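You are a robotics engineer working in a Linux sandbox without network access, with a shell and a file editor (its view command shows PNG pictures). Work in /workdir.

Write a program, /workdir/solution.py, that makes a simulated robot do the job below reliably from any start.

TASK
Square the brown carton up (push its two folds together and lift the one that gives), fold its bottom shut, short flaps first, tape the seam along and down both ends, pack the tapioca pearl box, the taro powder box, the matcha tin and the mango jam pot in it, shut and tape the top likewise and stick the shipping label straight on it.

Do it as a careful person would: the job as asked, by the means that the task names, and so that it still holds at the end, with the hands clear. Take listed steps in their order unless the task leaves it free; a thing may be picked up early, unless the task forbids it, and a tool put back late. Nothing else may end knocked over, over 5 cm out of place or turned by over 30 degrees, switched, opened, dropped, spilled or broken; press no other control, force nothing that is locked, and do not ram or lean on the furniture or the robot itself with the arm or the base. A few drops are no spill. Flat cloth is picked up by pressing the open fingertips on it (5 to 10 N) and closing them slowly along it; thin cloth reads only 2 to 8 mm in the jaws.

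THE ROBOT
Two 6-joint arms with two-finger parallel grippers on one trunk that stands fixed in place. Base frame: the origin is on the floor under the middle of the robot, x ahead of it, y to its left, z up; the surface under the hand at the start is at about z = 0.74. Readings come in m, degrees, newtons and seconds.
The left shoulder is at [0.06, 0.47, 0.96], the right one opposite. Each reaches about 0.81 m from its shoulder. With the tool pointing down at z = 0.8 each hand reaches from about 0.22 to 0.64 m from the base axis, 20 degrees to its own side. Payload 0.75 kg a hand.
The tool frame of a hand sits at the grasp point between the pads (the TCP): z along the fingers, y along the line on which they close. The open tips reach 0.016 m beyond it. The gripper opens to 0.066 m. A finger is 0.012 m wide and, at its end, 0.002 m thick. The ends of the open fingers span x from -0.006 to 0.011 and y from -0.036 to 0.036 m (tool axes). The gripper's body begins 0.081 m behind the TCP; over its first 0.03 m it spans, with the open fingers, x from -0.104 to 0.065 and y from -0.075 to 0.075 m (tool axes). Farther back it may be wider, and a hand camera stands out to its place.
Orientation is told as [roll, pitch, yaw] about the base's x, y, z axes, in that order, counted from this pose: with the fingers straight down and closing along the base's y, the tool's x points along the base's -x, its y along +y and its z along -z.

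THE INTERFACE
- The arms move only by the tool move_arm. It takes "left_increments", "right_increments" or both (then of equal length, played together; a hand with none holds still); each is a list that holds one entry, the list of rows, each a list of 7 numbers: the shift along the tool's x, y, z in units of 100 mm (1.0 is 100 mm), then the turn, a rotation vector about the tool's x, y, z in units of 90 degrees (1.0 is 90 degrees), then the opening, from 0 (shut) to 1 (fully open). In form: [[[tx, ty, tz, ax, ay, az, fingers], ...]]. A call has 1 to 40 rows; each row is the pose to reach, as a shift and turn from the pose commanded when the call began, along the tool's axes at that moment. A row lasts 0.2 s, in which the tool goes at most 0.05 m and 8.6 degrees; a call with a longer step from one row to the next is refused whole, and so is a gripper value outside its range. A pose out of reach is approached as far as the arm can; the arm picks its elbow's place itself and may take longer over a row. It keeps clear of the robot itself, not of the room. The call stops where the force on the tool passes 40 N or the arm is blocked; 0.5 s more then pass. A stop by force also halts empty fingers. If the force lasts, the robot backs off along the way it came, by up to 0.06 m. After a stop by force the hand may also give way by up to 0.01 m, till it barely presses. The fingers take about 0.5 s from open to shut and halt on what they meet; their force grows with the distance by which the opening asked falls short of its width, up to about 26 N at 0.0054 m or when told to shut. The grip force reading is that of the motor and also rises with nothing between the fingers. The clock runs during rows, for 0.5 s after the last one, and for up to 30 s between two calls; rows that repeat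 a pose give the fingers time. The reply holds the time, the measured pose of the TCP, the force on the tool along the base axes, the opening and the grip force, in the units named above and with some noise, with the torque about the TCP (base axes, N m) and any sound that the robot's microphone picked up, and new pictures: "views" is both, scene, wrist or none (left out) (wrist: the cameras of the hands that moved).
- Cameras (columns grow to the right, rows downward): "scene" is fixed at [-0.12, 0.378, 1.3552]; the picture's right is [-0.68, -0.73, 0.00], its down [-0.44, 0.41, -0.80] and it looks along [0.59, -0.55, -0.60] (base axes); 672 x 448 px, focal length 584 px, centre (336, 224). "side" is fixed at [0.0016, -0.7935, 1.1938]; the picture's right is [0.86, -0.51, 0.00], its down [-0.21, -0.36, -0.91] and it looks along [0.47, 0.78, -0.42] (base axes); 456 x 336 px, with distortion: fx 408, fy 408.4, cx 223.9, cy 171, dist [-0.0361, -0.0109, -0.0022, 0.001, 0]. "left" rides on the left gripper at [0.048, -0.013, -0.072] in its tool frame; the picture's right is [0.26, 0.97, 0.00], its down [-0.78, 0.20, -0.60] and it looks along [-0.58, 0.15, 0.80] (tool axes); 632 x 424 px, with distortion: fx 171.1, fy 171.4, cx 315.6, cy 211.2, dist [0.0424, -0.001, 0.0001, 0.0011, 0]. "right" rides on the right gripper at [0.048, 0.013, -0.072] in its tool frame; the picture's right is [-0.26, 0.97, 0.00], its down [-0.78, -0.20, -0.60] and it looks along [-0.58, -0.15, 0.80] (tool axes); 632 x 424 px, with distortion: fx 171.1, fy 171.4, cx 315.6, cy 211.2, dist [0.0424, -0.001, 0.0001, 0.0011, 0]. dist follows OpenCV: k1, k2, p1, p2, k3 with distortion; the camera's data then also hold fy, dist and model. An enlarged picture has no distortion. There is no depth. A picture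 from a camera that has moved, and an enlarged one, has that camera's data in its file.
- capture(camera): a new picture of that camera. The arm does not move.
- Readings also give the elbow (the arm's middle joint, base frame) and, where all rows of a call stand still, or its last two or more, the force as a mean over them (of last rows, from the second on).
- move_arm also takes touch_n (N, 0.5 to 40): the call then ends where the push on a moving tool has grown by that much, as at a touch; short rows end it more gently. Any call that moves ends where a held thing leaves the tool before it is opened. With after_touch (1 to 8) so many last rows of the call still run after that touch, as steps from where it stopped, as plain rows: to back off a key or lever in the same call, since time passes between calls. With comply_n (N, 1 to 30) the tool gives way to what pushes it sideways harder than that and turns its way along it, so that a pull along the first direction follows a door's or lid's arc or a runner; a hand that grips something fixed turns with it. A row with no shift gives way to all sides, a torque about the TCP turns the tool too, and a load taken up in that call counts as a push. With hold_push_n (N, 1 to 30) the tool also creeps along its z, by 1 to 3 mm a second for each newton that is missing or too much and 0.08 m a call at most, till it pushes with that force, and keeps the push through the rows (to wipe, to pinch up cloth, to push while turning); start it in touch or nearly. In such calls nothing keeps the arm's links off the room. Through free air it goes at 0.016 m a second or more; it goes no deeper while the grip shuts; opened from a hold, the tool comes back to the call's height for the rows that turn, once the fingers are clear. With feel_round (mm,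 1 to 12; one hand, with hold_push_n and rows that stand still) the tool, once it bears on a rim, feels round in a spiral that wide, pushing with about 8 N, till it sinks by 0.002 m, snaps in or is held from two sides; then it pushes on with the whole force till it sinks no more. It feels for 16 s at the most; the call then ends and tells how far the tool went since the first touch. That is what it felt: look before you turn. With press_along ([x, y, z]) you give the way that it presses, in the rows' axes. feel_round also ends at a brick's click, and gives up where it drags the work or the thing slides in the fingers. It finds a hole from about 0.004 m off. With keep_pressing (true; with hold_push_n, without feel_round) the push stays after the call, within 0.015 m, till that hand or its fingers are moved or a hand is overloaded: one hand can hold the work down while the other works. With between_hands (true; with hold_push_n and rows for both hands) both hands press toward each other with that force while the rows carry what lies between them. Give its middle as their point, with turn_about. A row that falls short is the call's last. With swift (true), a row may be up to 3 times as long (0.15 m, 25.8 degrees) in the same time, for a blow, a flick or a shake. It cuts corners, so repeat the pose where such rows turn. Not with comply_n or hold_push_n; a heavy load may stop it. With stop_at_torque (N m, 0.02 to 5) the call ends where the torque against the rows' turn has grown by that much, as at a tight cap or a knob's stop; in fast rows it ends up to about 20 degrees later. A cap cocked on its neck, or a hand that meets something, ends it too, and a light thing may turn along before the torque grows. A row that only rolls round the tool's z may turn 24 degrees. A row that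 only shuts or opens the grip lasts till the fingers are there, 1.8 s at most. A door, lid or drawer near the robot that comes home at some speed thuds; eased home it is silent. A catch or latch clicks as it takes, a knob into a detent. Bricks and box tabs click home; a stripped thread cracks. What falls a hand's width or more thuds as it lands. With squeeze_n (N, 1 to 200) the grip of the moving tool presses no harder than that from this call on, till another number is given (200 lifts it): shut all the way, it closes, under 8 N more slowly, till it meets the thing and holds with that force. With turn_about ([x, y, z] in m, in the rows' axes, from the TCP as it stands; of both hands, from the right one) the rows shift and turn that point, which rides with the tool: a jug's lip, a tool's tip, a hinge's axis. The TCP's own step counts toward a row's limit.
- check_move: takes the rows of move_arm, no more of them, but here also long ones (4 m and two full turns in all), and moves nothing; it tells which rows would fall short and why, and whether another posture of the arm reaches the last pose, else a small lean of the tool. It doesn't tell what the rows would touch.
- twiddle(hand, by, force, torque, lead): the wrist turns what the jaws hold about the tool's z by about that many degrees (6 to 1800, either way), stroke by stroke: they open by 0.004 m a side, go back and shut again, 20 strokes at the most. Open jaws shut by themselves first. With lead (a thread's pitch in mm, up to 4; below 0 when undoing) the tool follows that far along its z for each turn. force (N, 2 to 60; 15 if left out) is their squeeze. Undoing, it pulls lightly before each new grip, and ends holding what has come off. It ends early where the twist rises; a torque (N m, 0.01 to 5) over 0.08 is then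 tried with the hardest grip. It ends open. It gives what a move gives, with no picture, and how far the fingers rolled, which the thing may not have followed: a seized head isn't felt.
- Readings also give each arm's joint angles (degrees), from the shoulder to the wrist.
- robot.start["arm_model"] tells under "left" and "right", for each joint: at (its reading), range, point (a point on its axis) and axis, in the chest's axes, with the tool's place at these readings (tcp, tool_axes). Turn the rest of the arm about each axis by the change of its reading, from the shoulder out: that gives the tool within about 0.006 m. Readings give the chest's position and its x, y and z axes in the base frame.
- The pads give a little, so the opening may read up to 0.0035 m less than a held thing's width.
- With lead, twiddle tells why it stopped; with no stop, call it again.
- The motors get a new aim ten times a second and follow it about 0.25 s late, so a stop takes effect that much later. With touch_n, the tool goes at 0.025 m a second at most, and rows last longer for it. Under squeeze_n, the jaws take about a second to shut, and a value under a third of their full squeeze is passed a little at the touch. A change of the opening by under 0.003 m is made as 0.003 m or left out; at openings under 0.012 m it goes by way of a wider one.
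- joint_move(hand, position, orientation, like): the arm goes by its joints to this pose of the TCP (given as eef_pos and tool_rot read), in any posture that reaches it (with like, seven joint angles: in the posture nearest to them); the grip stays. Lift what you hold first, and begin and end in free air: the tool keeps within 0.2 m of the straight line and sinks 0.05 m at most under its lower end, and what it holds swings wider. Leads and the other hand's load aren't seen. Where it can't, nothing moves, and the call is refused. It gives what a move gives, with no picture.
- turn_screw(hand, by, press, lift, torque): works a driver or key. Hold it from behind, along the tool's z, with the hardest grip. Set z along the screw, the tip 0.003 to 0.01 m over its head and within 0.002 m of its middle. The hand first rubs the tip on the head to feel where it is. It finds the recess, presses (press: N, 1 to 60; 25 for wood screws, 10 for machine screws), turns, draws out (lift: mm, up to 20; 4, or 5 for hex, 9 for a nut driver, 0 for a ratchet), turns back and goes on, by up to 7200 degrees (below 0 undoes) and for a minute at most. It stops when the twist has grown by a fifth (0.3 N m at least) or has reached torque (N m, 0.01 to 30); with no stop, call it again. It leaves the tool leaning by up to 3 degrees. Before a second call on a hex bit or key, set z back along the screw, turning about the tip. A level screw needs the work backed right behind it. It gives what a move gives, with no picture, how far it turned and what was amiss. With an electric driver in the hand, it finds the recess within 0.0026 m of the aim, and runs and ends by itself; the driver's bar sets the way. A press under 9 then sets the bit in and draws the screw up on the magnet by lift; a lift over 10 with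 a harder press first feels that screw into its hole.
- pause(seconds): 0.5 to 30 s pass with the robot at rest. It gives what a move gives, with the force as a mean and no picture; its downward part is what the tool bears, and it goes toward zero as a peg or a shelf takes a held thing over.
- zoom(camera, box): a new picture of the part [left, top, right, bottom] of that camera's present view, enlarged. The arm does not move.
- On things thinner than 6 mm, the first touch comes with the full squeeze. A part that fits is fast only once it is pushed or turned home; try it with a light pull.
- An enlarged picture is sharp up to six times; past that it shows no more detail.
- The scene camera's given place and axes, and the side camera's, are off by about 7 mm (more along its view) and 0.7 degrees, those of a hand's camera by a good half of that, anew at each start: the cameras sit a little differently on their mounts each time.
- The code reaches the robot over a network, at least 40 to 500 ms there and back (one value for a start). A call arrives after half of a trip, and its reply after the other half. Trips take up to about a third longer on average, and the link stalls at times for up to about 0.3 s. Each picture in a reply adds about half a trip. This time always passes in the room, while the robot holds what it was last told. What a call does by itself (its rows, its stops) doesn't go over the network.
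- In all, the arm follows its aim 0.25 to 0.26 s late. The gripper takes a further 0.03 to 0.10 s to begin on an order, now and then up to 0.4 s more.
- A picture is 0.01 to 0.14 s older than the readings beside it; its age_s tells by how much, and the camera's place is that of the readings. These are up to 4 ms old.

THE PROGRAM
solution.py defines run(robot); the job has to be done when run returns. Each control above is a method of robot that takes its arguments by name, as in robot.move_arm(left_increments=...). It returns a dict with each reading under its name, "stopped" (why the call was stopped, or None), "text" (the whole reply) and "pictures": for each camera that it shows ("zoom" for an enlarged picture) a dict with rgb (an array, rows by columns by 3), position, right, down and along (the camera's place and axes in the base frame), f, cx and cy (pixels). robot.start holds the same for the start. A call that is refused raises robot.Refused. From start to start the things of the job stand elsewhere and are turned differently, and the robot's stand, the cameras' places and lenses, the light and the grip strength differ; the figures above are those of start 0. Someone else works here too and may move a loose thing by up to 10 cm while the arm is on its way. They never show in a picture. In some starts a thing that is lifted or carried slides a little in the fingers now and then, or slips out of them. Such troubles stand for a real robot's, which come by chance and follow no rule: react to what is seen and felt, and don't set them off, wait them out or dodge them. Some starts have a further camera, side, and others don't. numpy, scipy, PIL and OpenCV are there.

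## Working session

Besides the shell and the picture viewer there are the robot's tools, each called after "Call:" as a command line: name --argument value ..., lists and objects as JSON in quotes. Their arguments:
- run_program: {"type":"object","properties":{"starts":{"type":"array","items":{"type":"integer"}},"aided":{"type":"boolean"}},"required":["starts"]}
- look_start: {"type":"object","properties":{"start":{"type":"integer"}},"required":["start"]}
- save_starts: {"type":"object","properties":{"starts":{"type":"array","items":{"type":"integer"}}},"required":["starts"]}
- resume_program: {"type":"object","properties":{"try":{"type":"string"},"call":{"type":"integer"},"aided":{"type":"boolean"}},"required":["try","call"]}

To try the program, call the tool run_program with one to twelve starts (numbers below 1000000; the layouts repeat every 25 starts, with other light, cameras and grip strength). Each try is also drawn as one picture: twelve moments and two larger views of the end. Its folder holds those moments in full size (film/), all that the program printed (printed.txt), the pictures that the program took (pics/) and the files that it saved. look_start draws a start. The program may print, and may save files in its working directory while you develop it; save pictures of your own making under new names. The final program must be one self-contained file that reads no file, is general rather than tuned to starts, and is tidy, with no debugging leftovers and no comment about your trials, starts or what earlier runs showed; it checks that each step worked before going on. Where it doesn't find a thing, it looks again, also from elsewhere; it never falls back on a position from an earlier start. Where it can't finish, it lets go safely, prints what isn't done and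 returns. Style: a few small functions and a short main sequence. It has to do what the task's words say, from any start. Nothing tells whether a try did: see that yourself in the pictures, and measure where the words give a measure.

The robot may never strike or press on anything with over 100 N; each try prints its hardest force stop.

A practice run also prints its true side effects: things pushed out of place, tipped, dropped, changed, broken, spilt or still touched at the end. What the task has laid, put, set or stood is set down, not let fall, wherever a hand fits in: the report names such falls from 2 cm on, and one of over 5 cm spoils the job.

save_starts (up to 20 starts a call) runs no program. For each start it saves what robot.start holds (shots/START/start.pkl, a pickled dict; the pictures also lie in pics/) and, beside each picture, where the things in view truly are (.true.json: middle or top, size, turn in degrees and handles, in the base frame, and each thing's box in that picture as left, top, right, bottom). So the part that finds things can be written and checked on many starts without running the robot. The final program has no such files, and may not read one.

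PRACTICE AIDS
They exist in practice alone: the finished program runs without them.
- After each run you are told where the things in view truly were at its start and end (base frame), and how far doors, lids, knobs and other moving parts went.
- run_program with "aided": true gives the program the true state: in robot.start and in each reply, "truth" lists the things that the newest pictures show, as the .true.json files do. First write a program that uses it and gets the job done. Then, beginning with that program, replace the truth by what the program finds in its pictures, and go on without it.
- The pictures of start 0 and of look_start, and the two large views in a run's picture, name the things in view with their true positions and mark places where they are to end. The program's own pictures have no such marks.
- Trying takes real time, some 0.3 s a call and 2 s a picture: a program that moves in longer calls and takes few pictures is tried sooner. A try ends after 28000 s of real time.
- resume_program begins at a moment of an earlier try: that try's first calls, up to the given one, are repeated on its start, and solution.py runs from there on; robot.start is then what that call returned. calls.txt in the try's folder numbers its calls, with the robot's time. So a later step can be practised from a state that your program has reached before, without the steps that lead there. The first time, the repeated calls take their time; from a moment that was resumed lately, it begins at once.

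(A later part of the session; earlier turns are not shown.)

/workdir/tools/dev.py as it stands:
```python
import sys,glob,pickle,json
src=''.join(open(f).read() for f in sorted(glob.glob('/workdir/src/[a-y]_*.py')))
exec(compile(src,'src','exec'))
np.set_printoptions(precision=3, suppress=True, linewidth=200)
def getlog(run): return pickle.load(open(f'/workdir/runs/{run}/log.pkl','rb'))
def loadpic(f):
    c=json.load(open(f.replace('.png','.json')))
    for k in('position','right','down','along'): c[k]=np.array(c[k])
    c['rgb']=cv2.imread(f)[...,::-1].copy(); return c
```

```bash
cd /workdir && cat src/d_square.py src/i_main.py src/z_dev.py
```

```text
# ---------------------------------------------------------------- squaring the carton

WORK = Place((0.345, -0.16, TABLE), -35)        # where both hands reach all of the carton
PACK = Place((0.35, -0.2, TABLE), -25)          # where the right hand reaches all of its inside
ROOMY = 0.04 * X                                # a skewed carton stands further out, clear of the robot
PINCH = tool(22, 90, -90)                       # takes the upper flap of a lying carton


def rim_of(place, stance):
    """The frame of a standing carton at the height of its upper folds."""
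    return place.shifted(0, 0, STANCES[stance][1] + HEIGHT / 2)


def slant(angle):
    """From the middle of a standing carton to the middle of its left wall, if its corners have this angle."""
    return level(angle) * (WIDTH + CARD) / 2


def pin_pose(flat, inward=0.0, height=0.007):
    """The left fingertips on the narrow ledge that the lowest flap shows. A lying carton's x points away."""
    return flat.pose(vec(inward - HEIGHT / 2 - FLAP + 0.002, 0.04, height), tool(-25, 48, 55), 0)


def fold_pose(flat, angle=0, gap=0.001, height=0.003):
    """The right fingertips at the right fold, which has risen by this angle."""
    reach = WIDTH - 0.02 * np.clip((angle - 15) / 30, 0, 1)
    a = np.radians(angle)
    return flat.pose(vec(-0.015, -LENGTH / 2 - WIDTH * np.cos(a) - gap, height + reach * np.sin(a)), tool(90, 15), 1)


def upper_edge(angle):
    """The point at which the upper flap of a carton that lies on its side is taken."""
    return vec(-HEIGHT / 2 - FLAP, 0.06 - WIDTH * np.cos(np.radians(angle)), WIDTH * np.sin(np.radians(angle)) + 0.005)


def opening_place(rig):
    """Where both hands can work on the flat carton and it has room to rise."""
    far_side = [vec(0.137, y, 0) for y in np.linspace(-0.29, 0.14, 12)] + [vec(x, 0.15, 0) for x in (0, 0.05, 0.1)]
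    pin, pinch = Room(FIXTURES[1:2]), upper_edge(62) - 0.02 * X

    def merit(flat):
        postures = [(rig.left, rig.left.joints_for(*pin_pose(flat)[:2])),
                    (rig.right, rig.right.joints_for(*flat.pose(pinch, PINCH)[:2]))]
        return min(1, spare(rig, [flat.at(*point) for point in far_side]) / 0.02,
                   *((margin(q) - 6) / 9 for _, q in postures),
                   *((pin.clearance(arm.balls(q)) + 0.02) / 0.024 for arm, q in postures)) - flat.at(-0.1, 0, 0)[1]

    return max((spot(n) for n in product(range(420, 491, 10), range(-220, -129, 10), range(-15, 7, 3))), key=merit)


def drag_flat(rig, goal):
    """Slide the flat carton under the right fingertips till it lies at the goal. Gives its place."""
    arm = rig.right

    def press(place, height):
        return place.pose(vec(0, -WIDTH / 2, height), tool(0), 1)

    for tries in range(5):
        flat = find_carton(rig, flat_model(rig.places['carton']), rig.arms)
        if flat.near(goal, 0.008, 3) or tries and flat.near(goal, 0.012, 6):
            return flat
        rig.travel(arm, *press(flat, 0.06))
        rig.move({arm: [press(flat, 0.012)]}, step=0.012)
        arm.push = -8 * Z
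        rig.go(arm)
        arm.push = 3.7 * unit(press(goal, 0)[0] - press(flat, 0)[0]) - 8 * Z        # against the friction
        pos, rot, _ = press(goal, 0.012)
        rig.move({arm: [press(flat, 0.012), (pos, turn(Z, np.clip(goal.yaw - flat.yaw, -3, 3)) @ rot, None)]}, step=0.01)
        arm.push = 0 * Z
        rig.move({arm: [(pos + up * Z, None, None) for up in (0.003, 0.05)]})
        rig.places['carton'] = goal
    raise Failed('the flat carton does not slide')


def push_folds(rig, flat):
    """The left hand keeps the left fold in place; the right one pushes the other toward it and lifts it."""
    left, right = rig.arms
    rig.travel(right, *fold_pose(flat, gap=0.012, height=0.1))
    rig.travel(left, *pin_pose(flat, height=0.07))
    rig.move({left: [pin_pose(flat, -0.005)]}, step=0.01)
    rig.move({left: [pin_pose(flat, 0.004)]}, step=0.002)
    left.push = -18 * Z
    rig.move({left: [pin_pose(flat, 0.004, 0.005)]})
    rig.move({right: [fold_pose(flat, gap=0.012)]}, step=0.012)
    rig.move({right: [fold_pose(flat)]}, step=0.004)
    for angle in (0, 10, 20, 30, 45, 60, 75, 90, 100, 110):
        right.push = flat.axes @ Y * 11 * np.clip((65 - angle) / 40, 0, 1)
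        rig.move({right: [fold_pose(flat, angle)]}, step=0.008)
    rig.call('pause', seconds=15)
    rig.move({right: [fold_pose(flat, angle) for angle in range(100, 39, -10)] + [fold_pose(flat, 40, 0.02, 0.07)]},
             step=0.012)
    left.push = 0 * Z
    rig.move({left: [pin_pose(flat, height=0.015), pin_pose(flat, -0.01, 0.12)]})


def pinch_flaps(rig, *arms):
    rig.move({arm: [(None, None, 0)] for arm in arms})
    if not all(0.0012 < arm.width < 0.008 for arm in arms):
        raise Failed('a flap is not in the fingers')


def stand_up(rig, lying, edge, depth, goal):
    """Pinch the upper flap of a lying carton and stand the carton up with that flap on top.

    edge: where to take the flap; depth: from there to the carton's far end; goal: that point's place at the
    end, with x pointing out of the carton.
    """
    arm, bite = rig.right, 0.04
    rig.travel(arm, *lying.pose(edge - 0.02 * PINCH[:, 2], PINCH, 1))
    rig.move({arm: [lying.pose(edge + bite * X, PINCH)]}, step=0.012)
    pinch_flaps(rig, arm)
    depth -= bite
    path = []
    for angle in range(0, 91, 10):
        s, c = np.sin(np.radians(angle)), np.cos(np.radians(angle))
        tips = lying.at(*(edge + bite * X))
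        tips += (vec(0.25 + edge[2], goal.centre[1], 0) - tips) * (1 - c)
        tips[2] = TABLE + depth * s + edge[2] * c + 0.02 + 0.05 * s
        path.append(Place(tips, lying.yaw).pose(0 * Z, turn(Y, angle) @ PINCH))
    above = goal.shifted(0, 0, depth + 0.07)
    path += [Place(tips, lying.yaw).toward(above, t).pose(0 * Z, turn(Y, 90) @ PINCH) for t in np.arange(1, 7) / 6]
    rig.move({arm: path}, step=0.015)
    rig.go(arm, arm.aim[0] - 0.07 * Z, step=0.01)
    rig.release([arm], 0.6, 0.07)


def flap_poses(rim, angle, height=FLAP - 0.035):
    """The left and the right hand's pose on the long flaps."""
    return [rim.pose(side * (slant(angle) - 0.05 * X) + height * Z, tool(0, lean)) for side, lean in ((1, 35), (-1, 22))]


def take_flaps(rig, rim, angle):
    for arm, (pos, rot, _) in zip(rig.arms, flap_poses(rim, angle, FLAP + 0.02)):
        rig.travel(arm, pos, rot, 1)
    carry(rig, rim, angle)
    pinch_flaps(rig, *rig.arms)


def carry(rig, rim, angle, torque=0):
    """Move the hands that are on the long flaps; the torque bends the walls."""
    apart = 2 * slant(angle) - 0.1 * X
    for arm, side in zip(rig.arms, (1, -1)):
        arm.push = side * rim.axes @ apart * torque / (0.2 * slant(angle)[1])
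    rig.move({arm: [pose] for arm, pose in zip(rig.arms, flap_poses(rim, angle))}, step=0.012)


def overbend(rig, rim, angle):
    """The walls spring back, so bend them well past square, in the air; then set the carton down at its place."""
    goal = Place(WORK.at(0, 0, rim.centre[2] - TABLE), WORK.yaw)
    lifted = Place(goal.centre + ROOMY + 0.06 * Z, goal.yaw)
    take_flaps(rig, rim, angle)
    carry(rig, rim.shifted(0, 0, 0.06), angle)
    carry(rig, lifted, angle)
    for to in np.linspace(angle, 137, 7)[1:]:
        carry(rig, lifted, to, 0.27 * min(1, (to - angle) / 50))
    rig.call('pause', seconds=15)
    for to in np.linspace(137, 89, 5)[1:]:
        carry(rig, lifted, to, 0.27 * (to - 89) / 48)
    for height in (0.03, 0.002):
        carry(rig, goal.shifted(0, 0, height), 89)
    rig.release(rig.arms, 0.5, 0.07)


def slide(rig, rim, goal):
    """Draw the open carton to the goal by its long flaps."""
    take_flaps(rig, rim, 90)
    for t in np.linspace(0, 1, 5):
        carry(rig, rim.toward(goal, t).shifted(0, 0, 0.002), 90)
    rig.release(rig.arms, 0.5, 0.07)


def clamp_poses(middle, tilt, gap=0.0, roll=0):
    """Both hands on the long walls. Tilted fingertips reach further, but slide on the card."""
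    out = WIDTH / 2 + CARD + gap + 0.005 * np.sin(np.radians(tilt))
    return [middle.pose(side * out * Y, turn(Y, roll - 22 * side) @ tool(-90 * side, 90 - tilt), 1) for side in (1, -1)]


def clamp(rig, middle, tilt, force=0, **options):
    for arm, side in zip(rig.arms, (1, -1)):
        arm.push = middle.axes @ Y * -side * force
    rig.move({arm: [pose] for arm, pose in zip(rig.arms, clamp_poses(middle, tilt, **options))}, step=0.012)


def tip_over(rig, rim):
    """Lay the carton, which stands bottom up, on its far end. Gives its place."""
    start = rim.shifted(-0.01, 0, -0.05)
    middle = Place((0.37, -0.17, start.centre[2]), -10)
    for arm, pose in zip(rig.arms, clamp_poses(start, 42, gap=0.025)):
        rig.travel(arm, *pose)
    clamp(rig, start, 42)
    for t in np.linspace(0, 1, 6):
        clamp(rig, start.toward(middle, t), 42 - 38 * t * t, force=8)
    for roll in range(0, 91, 15):
        a = np.radians(roll)
        place = middle.shifted(0.03 * roll / 90, 0, 0.14 * np.cos(a) + 0.1335 * np.sin(a) - 0.12)
        clamp(rig, place, 4, force=10, roll=roll)
    place = place.shifted(0, 0, -0.021)
    for force, gap in ((10, 0), (0, 0), (0, 0.03)):
        clamp(rig, place, 4, force, gap=gap, roll=90)
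    rig.move({arm: [(arm.aim[0] + vec(0, 0.03 * side, 0.1), None, None)] for arm, side in zip(rig.arms, (1, -1))})
    return spot(place.numbers())


# ---------------------------------------------------------------- the job

def make_room(rig):
    """Move the tape gun and the goods out of the way, and choose where to open the carton."""
    rig.places['home of the gun'] = slide_gun(rig, GUN_REST)
    flat, goal = rig.places['carton'], opening_place(rig)
    swept = [box(place.at(0, -0.085, 0), place.axes, (0.285, 0.42, 0.2))
             for place in (flat.toward(goal, t) for t in (0.4, 0.7, 1))]
    clear_way(rig, swept + [box(goal.at(0, 0.1, 0), goal.axes, (0.285, 0.09, 0.2)),
                            box((0.35, -0.25, TABLE), np.eye(3), (0.4, 0.51, 0.2))])
    rig.places['opening'] = goal
    rig.note('goal', goal.numbers())


def open_carton(rig):
    flat = drag_flat(rig, rig.places['opening'])
    push_folds(rig, flat)


def stand_sleeve(rig):
    model = carton_model('lying', rig.places['carton'], 55)
    lying = find_carton(rig, model, rig.arms)
    angle = model.numbers[3] + 10
    corner = WORK.at(*(0.06 * X - slant(angle))) + ROOMY
    stand_up(rig, lying, upper_edge(angle), HEIGHT + 2 * FLAP, Place(corner, WORK.yaw - 90))
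    rig.places['carton'] = Place(WORK.centre + ROOMY, WORK.yaw)


def square_up(rig):
    angle = 62
    for _ in range(3):
        model = carton_model('on its flaps', rig.places['carton'], angle)
        place = find_carton(rig, model, rig.arms)
        if abs(model.numbers[3] - 90) < 5:
            return
        overbend(rig, rim_of(place, 'on its flaps'), model.numbers[3])
        rig.places['carton'], angle = WORK, 90
    raise Failed('the carton does not stay square')


def centre(rig, stance, top, goal=WORK):
    """Bring the open carton to its place. Gives its rim."""
    for _ in range(3):
        place = find_carton(rig, carton_model(stance, rig.places['carton'], top=top), rig.arms)
        if place.near(goal, 0.012, 3):
            break
        slide(rig, rim_of(place, stance), rim_of(goal, stance))
        rig.places['carton'] = goal
    return rim_of(place, stance)


def fold_short(rig, stance):
    fold_short_flaps(rig, centre(rig, stance, STRAIGHT), 128 if stance == 'upright' else 138)


def fold_long(rig, stance):
    fold_long_flaps(rig, centre(rig, stance, SHORT_FOLDED))


def tape(rig, stance, rest):
    place = find_carton(rig, carton_model(stance, rig.places['carton'], top=SHUT), [rig.right])
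    counts = tape_seam(rig, rim_of(place, stance).shifted(0, 0, CARD), take_gun(rig))
    rig.note('rips', counts)
    rig.left.push = 0 * Z
    rig.go(rig.left, rig.left.aim[0] + 0.06 * Z)
    put_gun_down(rig, rig.places[rest] if rest else GUN_REST)


def lay_on_end(rig):
    place = find_carton(rig, carton_model('on its flaps', rig.places['carton'], top=SHUT), rig.arms)
    rig.places['carton'] = tip_over(rig, rim_of(place, 'on its flaps').shifted(0, 0, CARD))


def stand_carton(rig):
    lying = find_carton(rig, carton_model('on its end', rig.places['carton']), rig.arms)
    stand_up(rig, lying, vec(-0.129, 0, 0.2452), 0.1825, PACK.shifted(0.1217, 0, 0))
    rig.places['carton'] = PACK


def pack_goods(rig):
    centre(rig, 'upright', STRAIGHT, PACK)
    for name, slot in zip(sorted(GOODS, key=lambda name: rig.places[name].centre[1]), SLOTS):
        pack(rig, name, slot)


def stick_label(rig):
    place = find_carton(rig, carton_model('upright', rig.places['carton'], top=SHUT), rig.arms)
    label = locate(rig, 'label', [look(rig, rig.left)])
    take_label(rig, label.shifted(0, 0, LABEL_HEIGHT))
    lay_label(rig, rim_of(place, 'upright').shifted(0, 0, CARD))
    park(rig, *rig.arms)


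STEPS = [(survey,), (make_room,), (open_carton,), (stand_sleeve,), (square_up,),
         (fold_short, 'on its flaps'), (fold_long, 'on its flaps'), (tape, 'on its flaps', None),
         (lay_on_end,), (stand_carton,), (pack_goods,),
         (fold_short, 'upright'), (fold_long, 'upright'), (tape, 'upright', 'home of the gun'), (stick_label,)]


# ---- DEV
import pickle, traceback, os, time, copy
np.set_printoptions(precision=3, suppress=True, linewidth=200)
LOG=[]; _out=[]; TRUTH={}; MARKS=[]; FINDS=[]
def log(*a): _out.append(' '.join(str(v) for v in a))
_call=Rig.call
def _note(r):
    for t in r.get('truth') or []: TRUTH[t['name'].replace('brown carton ','')]=t
def _devcall(self,name,**k):
    self.n+=1
    try: r=_call(self,name,**k)
    except self.robot.Refused as e: log(f'[{self.n}] REFUSED',name,str(e)[:150]); raise
    _note(r)
    LOG.append(dict(n=self.n,name=name,args=k,reply={a:b for a,b in r.items() if a!='pictures'},arms={a.side:dict(a.__dict__) for a in self.arms}))
    if r.get('stopped'): log(f'[{self.n}] STOP',r['stopped'][:150])
    for l in r['text'].split('\n'):
        if ':' not in l or any(w in l for w in('sound','heard','short','held','left the')):
            if name not in('zoom','capture') and l!=r.get('stopped'): log(f'[{self.n}] TEXT',l[:160])
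    return r
Rig.call=_devcall
Rig.note=lambda s,*a:log(f'[{s.n}]',*(f'{v.numbers.round(1)} share {v.share:.2f}' if isinstance(v,Model) else v for v in a))
def show(rig,tag,*arms):
    for a in arms:
        p,R=a.pose()
        log(f'[{rig.n}] {tag} {a.side[0]}',np.round(p,3),'err',np.round((p-a.aim[0])*1e3).astype(int),np.round(np.degrees(rotvec(R@a.aim[1].T)),1),'F',a.force,'w',a.width,'q',np.round(a.q).astype(int))
def flaps():
    return ' '.join(''.join(w[0] for w in k.split())+f"={t['now']:.0f}" for k,t in sorted(TRUTH.items()) if 'now' in t and abs(t['now'])>2.5 and k not in('left wall','back wall'))
def angles(tag=""): log('   ',tag,flaps(),'| C',TRUTH['brown carton']['centre'],TRUTH['brown carton']['yaw'],TRUTH['brown carton']['tilt'])
def snap(rig,cam='scene'): return rig.call('capture',camera=cam)
def truth_of(name):
    T=TRUTH
    if name=='carton':
        f=vec(*T['brown carton']['centre'])
        if f[2]<.75: return vec(*f[:2]*1e3,T['brown carton']['yaw']+90)
        c=(f+vec(*T['back wall']['centre']))/2; return vec(*c[:2]*1e3,T['brown carton']['yaw'])
    if name=='tape gun': t=T['red tape gun']; return vec(*(vec(*t['handles'][0])+.0054*level(t['yaw']))[:2]*1e3,t['yaw'])
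    if name=='label': t=T['shipping label']; return vec(*vec(*t['centre'][:2])*1e3,t['yaw']+90)
    t=T[name]; return vec(*vec(*t['centre'][:2])*1e3,t['yaw'] if 'box' in name else 0)
_find=find
def find(rig,name,model,yaws,views,arms):
    n0=model.numbers.copy(); t0=time.process_time(); k0=rig.n
    try: return _find(rig,name,model,yaws,views,arms)
    finally:
        try: e=model.numbers[:3]-truth_of(name); e[2]=wrap(e[2],180); e=e.round(1)
        except Exception: e=''
        log(f'[{rig.n}] {name[:6]}',model.numbers.round().astype(int),'sh %.2f'%model.share,'err',e,flaps() if name=='carton' else '','TOUR' if rig.n>k0 else '','%.0fs'%(time.process_time()-t0))
def mark(rig,k):
    MARKS.append((k,rig.n,copy.deepcopy(({a.side:a.__dict__ for a in rig.arms},{key:v for key,v in rig.__dict__.items() if key not in('robot','left','right','arms','move')},TRUTH))))
def resume(rig,run,k):
    marks=pickle.load(open(f'/workdir/runs/{run}/marks.pkl','rb')); MARKS.extend(m for m in marks if m[0]<k)
    _,n,(arms,rest,truth)=[m for m in marks if m[0]==k][0]
    for a in rig.arms: a.__dict__.update(arms[a.side])
    rig.__dict__.update(rest); TRUTH.update(truth)
def steps(rig,first=0,last=99):
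    for k,(step,*args) in enumerate(STEPS):
        if first<=k<=last:
            mark(rig,k); log(f'== {k} {step.__name__} at call {rig.n}'); step(rig,*args)
    mark(rig,last+1); log(f'== end at call {rig.n}')
def run(robot):
    import sys,types
    m=sys.modules['devplace']=types.ModuleType('devplace'); m.Place=Place; Place.__module__='devplace'
    rig=Rig(robot); rig.n=0; _note(robot.start)
    try: main(rig)
    except Exception: log(''.join(l for l in traceback.format_exc().splitlines(True) if not l.startswith('    ')))
    finally:
        open('out.txt','w').write('\n'.join(_out)+'\n'); pickle.dump(LOG,open('log.pkl','wb')); pickle.dump(MARKS,open('marks.pkl','wb'))
def zoomat(rig,cam,P,half,pic=None):
    pic=pic or snap(rig,cam)['pictures'][cam]
    H,W=pic['rgb'].shape[:2]; u,v=project(pic,P); hv=half*H/W
    l=np.clip(u-half,0,W-2*half); t=np.clip(v-hv,0,H-2*hv)
    rig.call('zoom',camera=cam,box=[int(x) for x in(l,t,l+2*half,t+2*hv)]); return pic
def watch(rig,cam='scene'):
    move=rig.move
    def m(paths,**k):
        r=move(paths,**k); snap(rig,cam)
        log(f'[{rig.n}]',sys._getframe(1).f_code.co_name[:12],truth_of('carton').round(),flaps(),'|',*(f"{a.side[0]}{np.round((a.pose()[0]-a.aim[0])*1e3).astype(int)}" for a in paths)); return r
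    rig.move=m
import sys
```

```bash
cd /workdir && cat src/f_goods.py src/g_tape.py src/h_label.py; cat tools/res.sh tools/mk.sh tools/out.sh; ls runs | tail -8
```

```text
# ---------------------------------------------------------------- the goods

BITE = 0.007                            # from the top of a thing down to the grasp point
PACKING = 15, 180                       # the lean and roll with which a hand fits into the carton
SLOTS = (1, 1), (1, -1), (-1, 1), (-1, -1)      # far or near, left or right
ASIDE = range(260, 501, 40), range(100, 381, 40), range(-90, 90, 30)        # x, y and yaw of spots out of the way
HANDY = range(280, 461, 20), range(-45, 61, 15), range(0, 46, 15)           # and of spots that both hands reach


def hold(name, place, spin, lean, roll):
    """The pose of a hand that holds one of the goods across its width."""
    return place.at(0, 0, GOODS[name][2] - BITE), place.axes @ tool(spin, lean, roll)


def bulk(name, place):
    """One of the goods as balls."""
    length, width, height = GOODS[name]
    return np.array([(*place.at(end * (length - width) / 2, 0, height / 2), 0.033) for end in (-1, 1)])


def free_spots(rig, name, ranges):
    """(merit, place) for the places at which the thing has room."""
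    room, places = Room(rig.boxes(name)), [spot(numbers) for numbers in product(*ranges)]
    gaps = [min(room.clearance(bulk(name, place)), spare(rig, bulk(name, place)) - 0.025) for place in places]
    return [(min(1, gap / 0.025), place) for gap, place in zip(gaps, places) if gap > 0]


def grip_ease(rig, arm, name, place, grip):
    pos, rot = hold(name, place, *grip)
    return rig.ease(arm, [(pos, rot), (pos + 0.07 * Z, rot)], name)


def grips(name, styles):
    length, width, _ = GOODS[name]
    return [(spin, *style) for spin in range(0, 360, 180 if length > width else 20) for style in styles]


def packing_grip(rig, name, place):
    return max((grip_ease(rig, rig.right, name, place, grip), grip) for grip in grips(name, [PACKING]))


def plan_carry(rig, name, spots):
    """The best arm, grip and spot for bringing a thing to one of the spots, which are (merit, place)."""
    styles = list(product((0, 15, 30, 45), (0, 180)))
    takes = sorted(((grip_ease(rig, arm, name, rig.places[name], grip) - 0.002 * grip[1], k, grip)
                    for k, arm in enumerate(rig.arms) for grip in grips(name, styles)), reverse=True)
    best, plan = 0, None
    for take, k, grip in takes[:30]:
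        for merit, place in sorted(spots, key=lambda spot: -spot[0]):
            if min(take, merit) > best + 0.02:
                value = min(take, merit, grip_ease(rig, rig.arms[k], name, place, grip))
                if value > best:
                    best, plan = value, (rig.arms[k], grip, place)
    return plan


def pick(rig, arm, name, grip):
    park(rig, rig.other(arm))
    pos, rot = hold(name, rig.places[name], *grip)
    rig.travel(arm, pos + 0.07 * Z, rot, 1)
    place = confirm(rig, arm, name)
    pos, rot = hold(name, place, *grip)
    rig.go(arm, pos + 0.05 * Z, rot)
    rig.go(arm, pos, step=0.012)
    rig.go(arm, grip=0)
    if abs(arm.width - GOODS[name][1]) > 0.006:
        raise Failed(f'the {name} is not in the fingers')
    del rig.things[name]
    arm.load = [(*rot.T @ (ball[:3] - pos), ball[3]) for ball in bulk(name, place)]
    arm.weight = 1.3, np.zeros(3)
    rig.go(arm, pos + 0.07 * Z)


def put(rig, arm, pos, rot, way=(0.07 * Z,)):
    """Come down by way of these offsets, let go and go back."""
    rig.travel(arm, pos + way[0], rot)
    rig.move({arm: [(pos + offset, rot, None) for offset in (*way[1:], 0.015 * Z)]}, step=0.012)
    arm.load, arm.weight = [], (0, np.zeros(3))
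    rig.go(arm, pos, step=0.005)
    rig.go(arm, grip=1)
    rig.move({arm: [(pos + offset, rot, None) for offset in way[::-1]]}, step=0.02)


def shift(rig, name, *choices):
    """Bring one of the goods to a spot from the first of the lists that an arm can serve."""
    plan = next(filter(None, (plan_carry(rig, name, spots) for spots in choices)), None)
    if not plan:
        raise Failed(f'the {name} is out of reach')
    arm, grip, place = plan
    pick(rig, arm, name, grip)
    put(rig, arm, *hold(name, place, *grip))
    rig.places[name] = place
    locate(rig, name, [look(rig, arm)])


def stow(rig, name, carton, end, side):
    """The hand is nearly as wide as the carton: it swings its fingers aside and threads in end by end."""
    _, width, height = GOODS[name]
    swing = turn(X, 15 * side)
    pos = vec(end * 0.055, side * 0.012, 2 * CARD) + swing @ vec(0, side * width / 2, height - BITE)
    way = [carton.axes @ vec(0, side * out, up) for out, up in
           ((0.002, 0.21), (0.002, 0.08), (-0.009, 0.068), (-0.009, 0.04), (0, 0.03))]
    put(rig, rig.right, carton.at(*pos), carton.axes @ swing @ tool(90 - 90 * end, *PACKING), way)


def clear_way(rig, zone):
    """Move the goods that are in the zone aside, if need be from hand to hand by way of the table."""
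    for _ in range(10):
        blocking = [name for name in GOODS if Room(zone).clearance(bulk(name, rig.places[name])) < 0]
        if not blocking:
            return
        name = max(blocking, key=lambda name: rig.places[name].centre[1])
        shift(rig, name, free_spots(rig, name, ASIDE), free_spots(rig, name, HANDY))
    raise Failed('there is no room for the carton')


def pack(rig, name, slot):
    carton = find_carton(rig, carton_model('upright', rig.places['carton']), rig.arms)
    if packing_grip(rig, name, rig.places[name])[0] < 0.3:
        shift(rig, name, [(min(merit, packing_grip(rig, name, place)[0]), place)
                          for merit, place in free_spots(rig, name, HANDY)])
    ease, grip = packing_grip(rig, name, rig.places[name])
    if ease < 0:
        raise Failed(f'the {name} is out of reach')
    pick(rig, rig.right, name, grip)
    stow(rig, name, carton, *slot)
    model = thing_model(name, carton.shifted(0.055 * slot[0], 0.03 * slot[1], 2 * CARD))
    fit([look(rig, rig.right)], model, (24, 12, 6, 3, 2))
    rig.note('packed', name, model)


# ---------------------------------------------------------------- the tape gun

ROLLER = vec(0.228, -0.0325, 0)         # from the middle of the handle: x along it, z along the roll's axis
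GUN = [(0.1245, 0.0265, 0, 0.06), (0.18, -0.015, 0, 0.035), (0.217, -0.025, 0, 0.033), (-0.05, 0, 0, 0.022),
       (0, 0, 0, 0.022)]
GUN_HEIGHT = 0.029
GUN_GRASP = vec(0.0406, 0, 0.001), tool(0, 42, 180)
GUN_REST = Place((0.37, -0.645, TABLE), 0)
END = LENGTH / 2 + CARD + 0.012         # the roller's middle when it touches an end wall


def handle_pose(place, height=0.0, grip=None):
    return place.at(*(GUN_GRASP[0] + (GUN_HEIGHT + height) * Z)), place.axes @ GUN_GRASP[1], grip


def grasp_gun(rig):
    arm = rig.right
    rig.travel(arm, *handle_pose(rig.places['tape gun'], 0.09, 0.8))
    place = confirm(rig, arm, 'tape gun')
    rig.move({arm: [handle_pose(place, 0.06), handle_pose(place)]}, step=0.012)
    rig.go(arm, grip=0)
    if abs(arm.width - 0.02) > 0.005:
        raise Failed('the tape gun is not in the fingers')
    del rig.things['tape gun']
    return place


def leave_gun(rig, place):
    rig.release([rig.right], 0.8, 0.09)
    rig.places['tape gun'] = place
    if not locate(rig, 'tape gun', [look(rig, rig.right)]).near(place, 0.025, 12):
        raise Failed('the tape gun is not at its place')


def slide_gun(rig, goal):
    """Gives the place at which it was."""
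    place = grasp_gun(rig)
    rig.move({rig.right: [handle_pose(goal)]}, step=0.012)
    leave_gun(rig, goal)
    return place


def carry_gun(arm, grasp):
    """grasp: the hand's pose in the gun's frame."""
    def in_hand(point):
        return grasp[1].T @ (point - grasp[0])

    arm.load = [(*in_hand(ball[:3]), ball[3]) for ball in GUN]
    arm.weight, arm.point = (3.0, in_hand(vec(0.105, 0.01, 0))), in_hand(ROLLER)


def see_grasp(rig):
    """The gun sags in the fingers. Gives the hand's pose in the gun's frame."""
    view = look(rig, rig.right)
    pos, rot = rig.right.pose()

    def grasp(n):
        return GUN_GRASP[0] + n[:3] / 1000, rotmat(np.radians(n[3:])) @ GUN_GRASP[1]

    def build(n):
        at, own = grasp(n)
        axes = rot @ own.T
        return [(placed(boxes, pos - axes @ (at + GUN_HEIGHT * Z), axes), *colours)
                for boxes, *colours in LOOKS['tape gun'][0]]

    model = Model(build, (0, 0, 0, 0, -12, 0), (3, 1, 3, 2, 6, 2), 0.008)
    fit([view], model, (24, 12, 6, 3, 2))
    if model.share < 0.5:
        raise Failed('the tape gun does not sit well in the fingers')
    return grasp(model.numbers)


def take_gun(rig):
    """Gives the hand's pose in the gun's frame."""
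    arm, place = rig.right, grasp_gun(rig)
    carry_gun(arm, GUN_GRASP)
    rig.move({arm: [handle_pose(place, 0.12)]}, step=0.012)
    grasp = see_grasp(rig)
    carry_gun(arm, grasp)
    return grasp


def put_gun_down(rig, place):
    arm = rig.right
    rig.travel(arm, *handle_pose(place, 0.11))
    rig.move({arm: [handle_pose(place, 0.03)]}, step=0.012)
    arm.load, arm.weight, arm.point = [], (0, 0 * Z), TIP * Z
    rig.move({arm: [handle_pose(place)]}, step=0.008)
    leave_gun(rig, place)


def gun_pose(top, grasp, along, height, slope):
    """The roller is at this point of the seam; at slope 90 the handle stands straight over it."""
    axes = top.axes @ turn(Y, slope) @ turn(X, 90)
    return top.at(along, 0, height) + axes @ (grasp[0] - ROLLER), axes @ grasp[1], None


def hold_aside(rig, top):
    """The left hand leaves the seam and bears on the carton next to it."""
    left, rot = rig.left, tool(-30, 65)
    left.push = 0 * Z
    rig.move({left: [(left.aim[0] + 0.03 * Z, None, None), (left.aim[0] + top.axes @ vec(0, 0.1, 0.03), None, None)]})
    rig.move({left: [top.pose(vec(0, 0.064, 0.02), turn(Z, -35) @ rot), top.pose(vec(0, 0.064, 0), turn(Z, -35) @ rot)]},
             step=0.015)
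    left.push = -18 * Z
    rig.go(left)


def tape_seam(rig, top, grasp):
    """From the far wall over the top and down the near wall. Tape that unrolls is heard."""
    arm = rig.right

    def roll(points, push, step=0.008):
        arm.push = top.axes @ push
        reply = rig.move({arm: [gun_pose(top, grasp, *point) for point in points]}, step=step)
        return rig.heard(reply, 'rip')

    rig.travel(arm, *gun_pose(top, grasp, END + 0.025, 0.05, 100))
    roll([(END + 0.025, -0.03, 120), (END + 0.012, -0.044, 135)], 0 * X, 0.025)
    for force in range(3, 10):
        if roll([(END - 0.002, -0.046 + force / 1000, 135)], -force * X, 0.004):
            break
    else:
        raise Failed('the tape does not stick')
    counts = [roll([(END - 0.002, -0.002, 135)], Z - (force + 1) * X)]
    roll([(END - 0.001, 0.01, 130), (END - 0.008, 0.018, 125), (END - 0.018, 0.017, 120)], Z - 2 * X)
    roll([(END - 0.02, 0.012, 120)], -2 * X - 6 * Z)
    counts.append(roll([(0.07, 0.012, 100), (0.01, 0.012, 85)], -1.5 * X - 6 * Z))
    hold_aside(rig, top)
    counts.append(roll([(-0.06, 0.012, 65), (-0.105, 0.012, 45), (-0.125, 0.012, 35)], -0.5 * X - 5 * Z))
    roll([(-0.142, 0.008, 30)], -Z)
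    roll([(-0.142, -0.006, 30), (-0.13, -0.006, 30)], 0 * X)
    counts.append(roll([(0.008 - END, -0.007, 30)], 5 * X) + roll([(0.008 - END, -0.037, 30)], 5 * X - Z))
    roll([(-END - 0.025, -0.037, 40)], 0 * X)
    roll([(-END - 0.04, 0.05, 45), (-END - 0.025, 0.12, 58)], 0 * X, 0.015)
    return counts


# ---------------------------------------------------------------- the label

LABEL = 0.114, 0.076
LABEL_HEIGHT = 0.075
LABEL_PLACE = vec(-0.02, 0.041, 0)     # on the left long flap, beside the seam
LABEL_END = vec(0.009 - LABEL[0] / 2, 0, 0)


def take_label(rig, label):
    """Pinch the end that stands out over the feeder and draw the label off."""
    arm, rot = rig.left, tool(0, 72, 90)
    rig.travel(arm, *label.pose(LABEL_END + vec(-0.045, 0, 0.015), rot, 0.45))
    rig.move({arm: [label.pose(LABEL_END + 0.002 * Z, rot)]}, step=0.008)
    rig.go(arm, grip=0)
    rig.move({arm: [label.pose(LABEL_END + vec(-back, 0, up), rot) for back, up in
                    ((0.02, 0.012), (0.07, 0.04), (0.1, 0.13))]}, step=0.012)
    arm.load = [(0, y, z, 0.045) for y, z in ((0, 0.04), (0.03, 0.085), (-0.03, 0.085))]


def lay_label(rig, top):
    """The far end, which droops, lands first. The right hand holds the label down while the left lets go."""
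    left, right, rot = rig.left, rig.right, tool(0, 66, 90)

    def pinch(*offset, grip=None):
        return top.pose(LABEL_PLACE + LABEL_END + offset, rot, grip)

    def press(along, across, height, grip=0):
        return top.pose(LABEL_PLACE + vec(along, across, height), tool(90, 20), grip)

    rig.travel(left, *pinch(0.02, 0, 0.1))
    rig.move({left: [pinch(0.022, 0, 0.065), pinch(0.009, 0, 0.045), pinch(0.002, 0, 0.022), pinch(0, 0, 0.005)]},
             step=0.006)
    left.load = []
    rig.travel(right, *press(0.02, 0, 0.05))
    rig.move({right: [press(0.02, 0, 0.001)]}, step=0.008)
    right.push = -7 * Z
    rig.go(right)
    rig.move({left: [pinch(0, 0, 0.008, grip=0.15)]})
    rig.move({left: [pinch(-0.03, 0, 0.01), pinch(-0.06, 0, 0.06)]}, step=0.006)
    rig.travel(left, vec(0.3, 0.2, 1.0), tool(-60, 20))
    dabs = [press(along, across, height, 0.85) for across in (0.02, -0.02) for along in (0.021, 0.007, -0.007, -0.021)
            for height in (0.025, 0, -0.001, 0, 0.025)]
    rig.move({right: [press(0.02, 0, 0.025)] + dabs}, step=0.012)
    right.push = 0 * Z
    rig.go(right, right.aim[0] + 0.1 * Z)
#!/bin/bash
# res.sh RUN K [LAST]: build a solution that resumes at step K; prints the call number
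cd /workdir; echo "def main(rig): resume(rig,'$1',$2); steps(rig,$2,${3:-99})" > exp/res.py; tools/mk.sh exp/res.py
python3 - <<E
import pickle,sys,types
m=sys.modules['devplace']=types.ModuleType('devplace'); m.Place=type('Place',(),{})
print('call',[n for k,n,_ in pickle.load(open('runs/$1/marks.pkl','rb')) if k==$2])
E
#!/bin/bash
cd /workdir; cat src/[a-y]_*.py src/z_dev.py "$@" > solution.py; python3 -m py_compile solution.py
#!/bin/bash
# out.sh [N]: out.txt of the last N runs
cd /workdir; for d in $(ls -dt runs/*/ | head -${1:-1} | sort); do echo "#### $d"; cut -c1-${2:-170} $d/out.txt; done
075_start4
075_start8
075_start9
076_start9
077_start9
078_start9
079_start9
080_start9
```

```bash
cd /workdir && tools/out.sh 2; cat exp/res.py; cat exp/e14.py; cat tools/crop.py
```

```text
#### runs/079_start9/
== 6 fold_long at call 163
[165] travel [ 344. -164.  145.] lbf=86 rbf=82 rw=90 | l[-1  1 -1]
[167] travel [ 344. -164.  145.] lbf=86 rbf=82 rw=90 | r[ 0 -2 -1]
[171] carton [ 346 -158  -35   90   82   -1   82    0    0    0    1    0] sh 0.97 err [2.5 5.2 0.1] lbf=86 rbf=82 rw=90  0s
[173] travel [ 344. -164.  145.] lbf=86 rbf=82 rw=90 | l[0 2 0]
[175] travel [ 344. -164.  145.] lbf=86 rbf=82 rw=90 | r[-1  1 -3]
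[177] fold_long_fl [ 344. -164.  145.] lbf=86 rbf=82 rw=90 | r[-1 -1 -4]
[179] go [ 342. -163.  145.] lbf=86 rbf=82 rw=90 | r[-1  0 -4]
[181] fold_long_fl [ 344. -164.  143.] lbf=115 rbf=100 rw=89 | r[-1 -1 -4]
[183] push_long_fl [ 344. -165.  143.] lbf=115 rbf=101 rw=89 | l[ 2  1 -2] r[-1 -1 -4]
[185] push_long_fl [ 347. -168.  142.] fbf=-3 lbf=114 rbf=100 rw=90 | l[19 12 -4] r[ 3 -4 -6]
[187] push_long_fl [ 346. -172.  139.] fbf=-4 lbf=112 rbf=100 rw=91 | l[34 19 -1] r[ 5 -6 -7]
[189] push_long_fl [ 319. -184.  137.] fbf=7 lbf=108 rbf=94 rw=92 | l[18  9 -7] r[ 0 -2 -8]
[191] push_long_fl [ 319. -186.  136.] fbf=3 lbf=108 rbf=94 rw=92 | l[26 14 -8] r[ 1 -3 -8]
[193] push_long_fl [ 319. -188.  135.] lbf=108 rbf=94 rw=92 | l[27 14 -8] r[ 0 -5 -7]
[195] go [ 319. -188.  135.] lbf=97 rbf=94 rw=92 | r[-1 -3 -8]
[197] fold_long_fl [ 316. -202.  130.] lbf=92 rbf=90 rw=92 | r[-1  1  0]
[199] travel [ 314. -213.  127.] bbf=24 lbf=87 rbf=82 rw=91 | r[-1 11 12]
[201] fold_long_fl [ 316. -218.  125.] bbf=25 lbf=87 rbf=82 rw=91 | l[ 0  2 -2]
[203] push_long_fl [ 332. -205.  122.] bbf=27 ftf=5 lbf=87 rbf=82 rw=91 | r[3 3 4] l[ 0  2 -2]
[205] push_long_fl [ 333. -196.  119.] bbf=38 ftf=4 lbf=86 rbf=87 rw=90 | r[ 0  4 -2] l[-16  -8  -2]
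[207] push_long_fl [ 333. -192.  119.] bbf=52 ftf=4 lbf=86 rbf=89 rw=88 | r[-1  1 -5] l[-14  -7  -2]
[209] push_long_fl [ 334. -188.  119.] bbf=69 ftf=4 lbf=88 rbf=89 rw=88 | r[ 1 -1 -7] l[-11  -5  -3]
[211] push_long_fl [ 334. -186.  119.] bbf=88 ftf=3 lbf=90 rbf=90 rw=88 | r[ 0 -3 -8] l[-9 -5 -3]
[213] push_long_fl [ 336. -186.  119.] bbf=90 ftf=4 lbf=90 rbf=90 rw=88 | r[ 1 -4 -1] l[-3 -2 -3]
[215] fold_long_fl [ 334. -180.  123.] bbf=90 fbf=56 lbf=90 rbf=90 rw=88 | l[34 15 -4] r[-1 -1  0]
[217] fold_long_fl [ 335. -180.  123.] bbf=90 fbf=60 lbf=90 rbf=90 rw=88 | l[29 11 20]
[219] go [ 335. -180.  123.] bbf=90 fbf=60 lbf=90 rbf=90 rw=88 | l[29 11 19]
[221] fold_long_fl [ 327. -183.  124.] bbf=90 fbf=89 ftf=-5 lbf=90 rbf=90 rw=88 | r[-1  0 -2]
== end at call 221
#### runs/080_start9/
== 6 fold_long at call 163
[165] travel [ 344. -164.  145.] lbf=86 rbf=82 rw=90 | l[-1  1 -1]
[167] travel [ 344. -164.  145.] lbf=86 rbf=82 rw=90 | r[-1 -1 -1]
[171] carton [ 345 -158  -35   91   82   -1   82    0    0    0    2   -1] sh 0.97 err [1.9 5.6 0.1] lbf=86 rbf=82 rw=90  0s
[173] travel [ 344. -164.  145.] lbf=86 rbf=82 rw=90 | l[0 2 0]
[175] travel [ 344. -164.  145.] lbf=86 rbf=82 rw=90 | r[-1  0 -3]
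[177] fold_long_fl [ 344. -164.  145.] lbf=86 rbf=82 rw=90 | r[ 0 -1 -4]
[179] go [ 342. -163.  145.] lbf=86 rbf=82 rw=90 | r[ 0 -1 -4]
[181] fold_long_fl [ 344. -162.  145.] lbf=90 rbf=86 rw=90 | r[ 1  0 -1]
[183] push_long_fl [ 344. -162.  145.] lbf=90 rbf=87 rw=90 | l[ 1  0 -2] r[ 1  0 -1]
[185] push_long_fl [ 344. -162.  145.] fbf=17 lbf=91 rbf=88 rw=90 | l[ 4  4 -3] r[ 2  0 -3]
[187] push_long_fl [ 344. -162.  144.] fbf=43 lbf=91 rbf=88 rw=89 | l[ 4  3 -4] r[ 2  0 -3]
[189] push_long_fl [ 344. -163.  144.] fbf=65 lbf=92 rbf=88 rw=89 | l[1 0 0] r[ 2  0 -3]
[191] push_long_fl [ 344. -163.  144.] fbf=65 lbf=92 rbf=89 rw=89 | l[23  9 14] r[ 2 -1 -4]
[193] push_long_fl [ 344. -164.  144.] fbf=66 lbf=92 rbf=89 rw=89 | l[31 11 18] r[ 1 -2 -4]
[195] go [ 344. -164.  144.] fbf=70 lbf=89 rbf=88 rw=89 | r[ 0 -3 -6]
[197] fold_long_fl [ 341. -166.  144.] fbf=89 lbf=90 rbf=90 rw=90 | r[-1  1  0]
[199] travel [ 341. -166.  144.] fbf=90 lbf=90 rbf=90 rw=90 | r[-1  1 -3]
[201] fold_long_fl [ 343. -164.  144.] fbf=52 lbf=88 rbf=87 rw=90 | l[ 0  1 -3]
[203] push_long_fl [ 346. -162.  145.] fbf=52 lbf=88 rbf=87 rw=90 | r[ 0  0 -4] l[ 1  2 -3]
[205] push_long_fl [ 350. -162.  145.] bbf=4 fbf=52 lbf=88 rbf=87 rw=90 | r[ 2  0 -4] l[ 8  7 -6]
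[207] push_long_fl [ 363. -152.  144.] fbf=51 lbf=88 rbf=87 rw=90 | r[ 1 -5 -8] l[ 21  17 -11]
[209] push_long_fl [ 378. -139.  144.] fbf=51 ftf=12 lbf=88 rbf=87 rw=90 | r[  0  -8 -10] l[ 36  27 -11]
[211] push_long_fl [ 389. -132.  144.] fbf=51 ftf=17 lbf=88 rbf=87 rw=90 | r[ -1 -12 -13] l[44 30 -7]
[213] push_long_fl [ 392. -130.  143.] fbf=51 ftf=17 lbf=88 rbf=87 rw=90 | r[ -1 -11  -7] l[47 32 -7]
[215] fold_long_fl [ 390. -120.  145.] fbf=52 ftf=17 lbf=87 rbf=89 rw=92 | l[-4 -2 -1] r[ 2 -6 -6]
[217] fold_long_fl [ 392. -112.  151.] fbf=72 ftf=17 lbf=89 rbf=89 rw=88 | l[0 0 3]
[219] go [ 392. -106.  153.] fbf=74 ftf=17 lbf=89 rbf=91 rw=88 | l[ 0  2 -1]
[221] fold_long_fl [ 392. -106.  153.] fbf=74 ftf=4 lbf=89 rbf=91 rw=88 | r[-1  0 -1]
== end at call 221
== 7 tape at call 221
[230] carton [ 394 -103  -27   88   90   90   90   90    0    0    2    1] sh 0.77 err [2.3 2.4 0.3] fbf=74 ftf=4 lbf=89 rbf=92 rw=88 TOUR 3s
[233] tape g [ 371 -644    1] sh 0.70 err [6.2 3.1 0.3]   0s
Traceback (most recent call last):
  File "solution.py", line 1586, in run
  File "solution.py", line 1603, in main
  File "solution.py", line 1580, in steps
  File "solution.py", line 1486, in tape
  File "solution.py", line 1357, in tape_seam
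  File "solution.py", line 302, in travel
  File "solution.py", line 172, in route
<run_path>.Failed: a pose is out of reach

def main(rig):
    resume(rig,'078_start9',6); watch(rig); steps(rig,6,6); del rig.move; steps(rig,7)
HINGE=.1865
def long_flaps(rig,c,a):
    L,R=rig.left,rig.right; b=np.cross(Z,a); top=c+HINGE*Z
    RL=tool(heading(a)-40,40); RW=tool(heading(b),6)
    def on(s,k,r,gap): return top+s*.085*b+turn(np.cross(Z,-s*b),k)@(r*Z+gap*s*b)
    def side(s,k,gap=.0037,r=.06): Rm=tool(heading(-s*b),70); return tip(on(s,k,r,gap),Rm),Rm,1
    def left(k,gap=.0037): return tip(on(1,k,.06,gap)-.05*a-.033*RL[:,1],RL),RL,1
    def fold(arm,s):
        other=rig.other(arm)
        for k in(0,20,40,60,80,88):
            arm.push=-7.5*(k>0)*(s*np.cos(np.radians(k))*b+np.sin(np.radians(k))*Z); other.push=-(arm.push@b)*b
            must(rig.move({arm:[side(s,k)],other:[(None,None,None)]},step=.008)); angles(k)
        show(rig,'',L,R)
    w=lambda z:tip(top-.008*b+z*Z,RW)
    must(rig.travel(L,*side(1,0,.03)))
    must(rig.travel(R,w(.11),RW,.5)); must(rig.go(R,w(-.006),step=.015)); angles('in')
    rig.go(R,grip=1); rig.go(R,w(-.02),step=.005)
    fold(L,1)
    R.push=0*Z; rig.go(R,grip=.5); rig.go(R,w(.11)); angles('out')
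    must(rig.travel(R,*side(-1,0,.03)))
    L.push=0*Z; must(rig.move({L:[side(1,k) for k in(75,60,45)]+[side(1,20,.01),side(1,0,.02,.02),side(1,0,.015,-.012),side(1,0,.005,-.012)]})); angles('stop')
    fold(R,-1); R.push=-12*Z; L.push=0*Z
    must(rig.move({L:[side(1,0,.03,-.012),side(1,0,.025,.05),left(40,.02)],R:[side(-1,90)]*3})); angles('off')
    L.push=-6*Z; must(rig.move({L:[left(k) for k in(50,60,70,80,90)]},step=.01))
    L.push=-18*Z; rig.go(L); angles('push'); R.push=0*Z
    rig.go(R,R.aim[0]+.05*Z-.05*b); angles('held'); show(rig,'',L); snap(rig)
def main(rig):
    resume(rig,'036_start9',91); L,R=rig.left,rig.right
    snap(rig); c,a=standing(); a=-a
    rig.things['carton']=[box(c+.1365*Z,turn(Z,heading(a)),(.25,.18,.273))]
    long_flaps(rig,c,a)
    RR=tool(0,0); must(rig.travel(R,vec(.36,-.53,.93),RR,1)); snap(rig,'right')
    zoomat(rig,'right',vec(.44,-.53,.77),110)
    RR=tool(-60,20); must(rig.travel(R,vec(.42,-.46,.9),RR,1)); zoomat(rig,'right',vec(.52,-.53,.77),70)
# crop.py scale cols x y z half files... : crops round a 3D point
exec(open('/workdir/tools/dev.py').read())
sc,cols=float(sys.argv[1]),int(sys.argv[2]); P=vec(*map(float,sys.argv[3:6])); h=int(sys.argv[6]); ims=[]
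for f in sys.argv[7:]:
    c=loadpic(f); H,W=c['rgb'].shape[:2]; u,v=np.clip(project(c,P),h,(W-h,H-h)).astype(int)
    im=cv2.resize(c['rgb'][v-h:v+h,u-h:u+h],None,fx=sc,fy=sc,interpolation=cv2.INTER_CUBIC); im=(255*(im/255.)**.7).astype(np.uint8)
    cv2.putText(im,f.split('/')[-1][:-4],(2,12),0,.4,(255,255,0)); ims.append(im)
while len(ims)%cols: ims.append(ims[0]*0)
cv2.imwrite('/workdir/tmp/m1.png',np.vstack([np.hstack(ims[i:i+cols]) for i in range(0,len(ims),cols)])[...,::-1])
```

```bash
cd /workdir && ls runs/080_start9/pics | head -50 | tr '\n' ' '; cd runs/080_start9/pics; python3 /workdir/tools/crop.py 1.6 4 0.35 -0.16 0.92 105 $(ls *_scene.png | sed -n '14,21p')
```

```text
205_scene.json 205_scene.png 207_scene.json 207_scene.png 209_left.json 209_left.png 211_right.json 211_right.png 213_scene.json 213_scene.png 215_scene.json 215_scene.png 217_scene.json 217_scene.png 219_scene.json 219_scene.png 221_scene.json 221_scene.png 223_scene.json 223_scene.png 225_scene.json 225_scene.png 227_scene.json 227_scene.png 229_scene.json 229_scene.png 231_scene.json 231_scene.png 233_scene.json 233_scene.png 235_scene.json 235_scene.png 237_scene.json 237_scene.png 239_scene.json 239_scene.png 241_scene.json 241_scene.png 243_scene.json 243_scene.png 245_scene.json 245_scene.png 247_scene.json 247_scene.png 249_scene.json 249_scene.png 251_scene.json 251_scene.png 253_scene.json 253_scene.png 
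```

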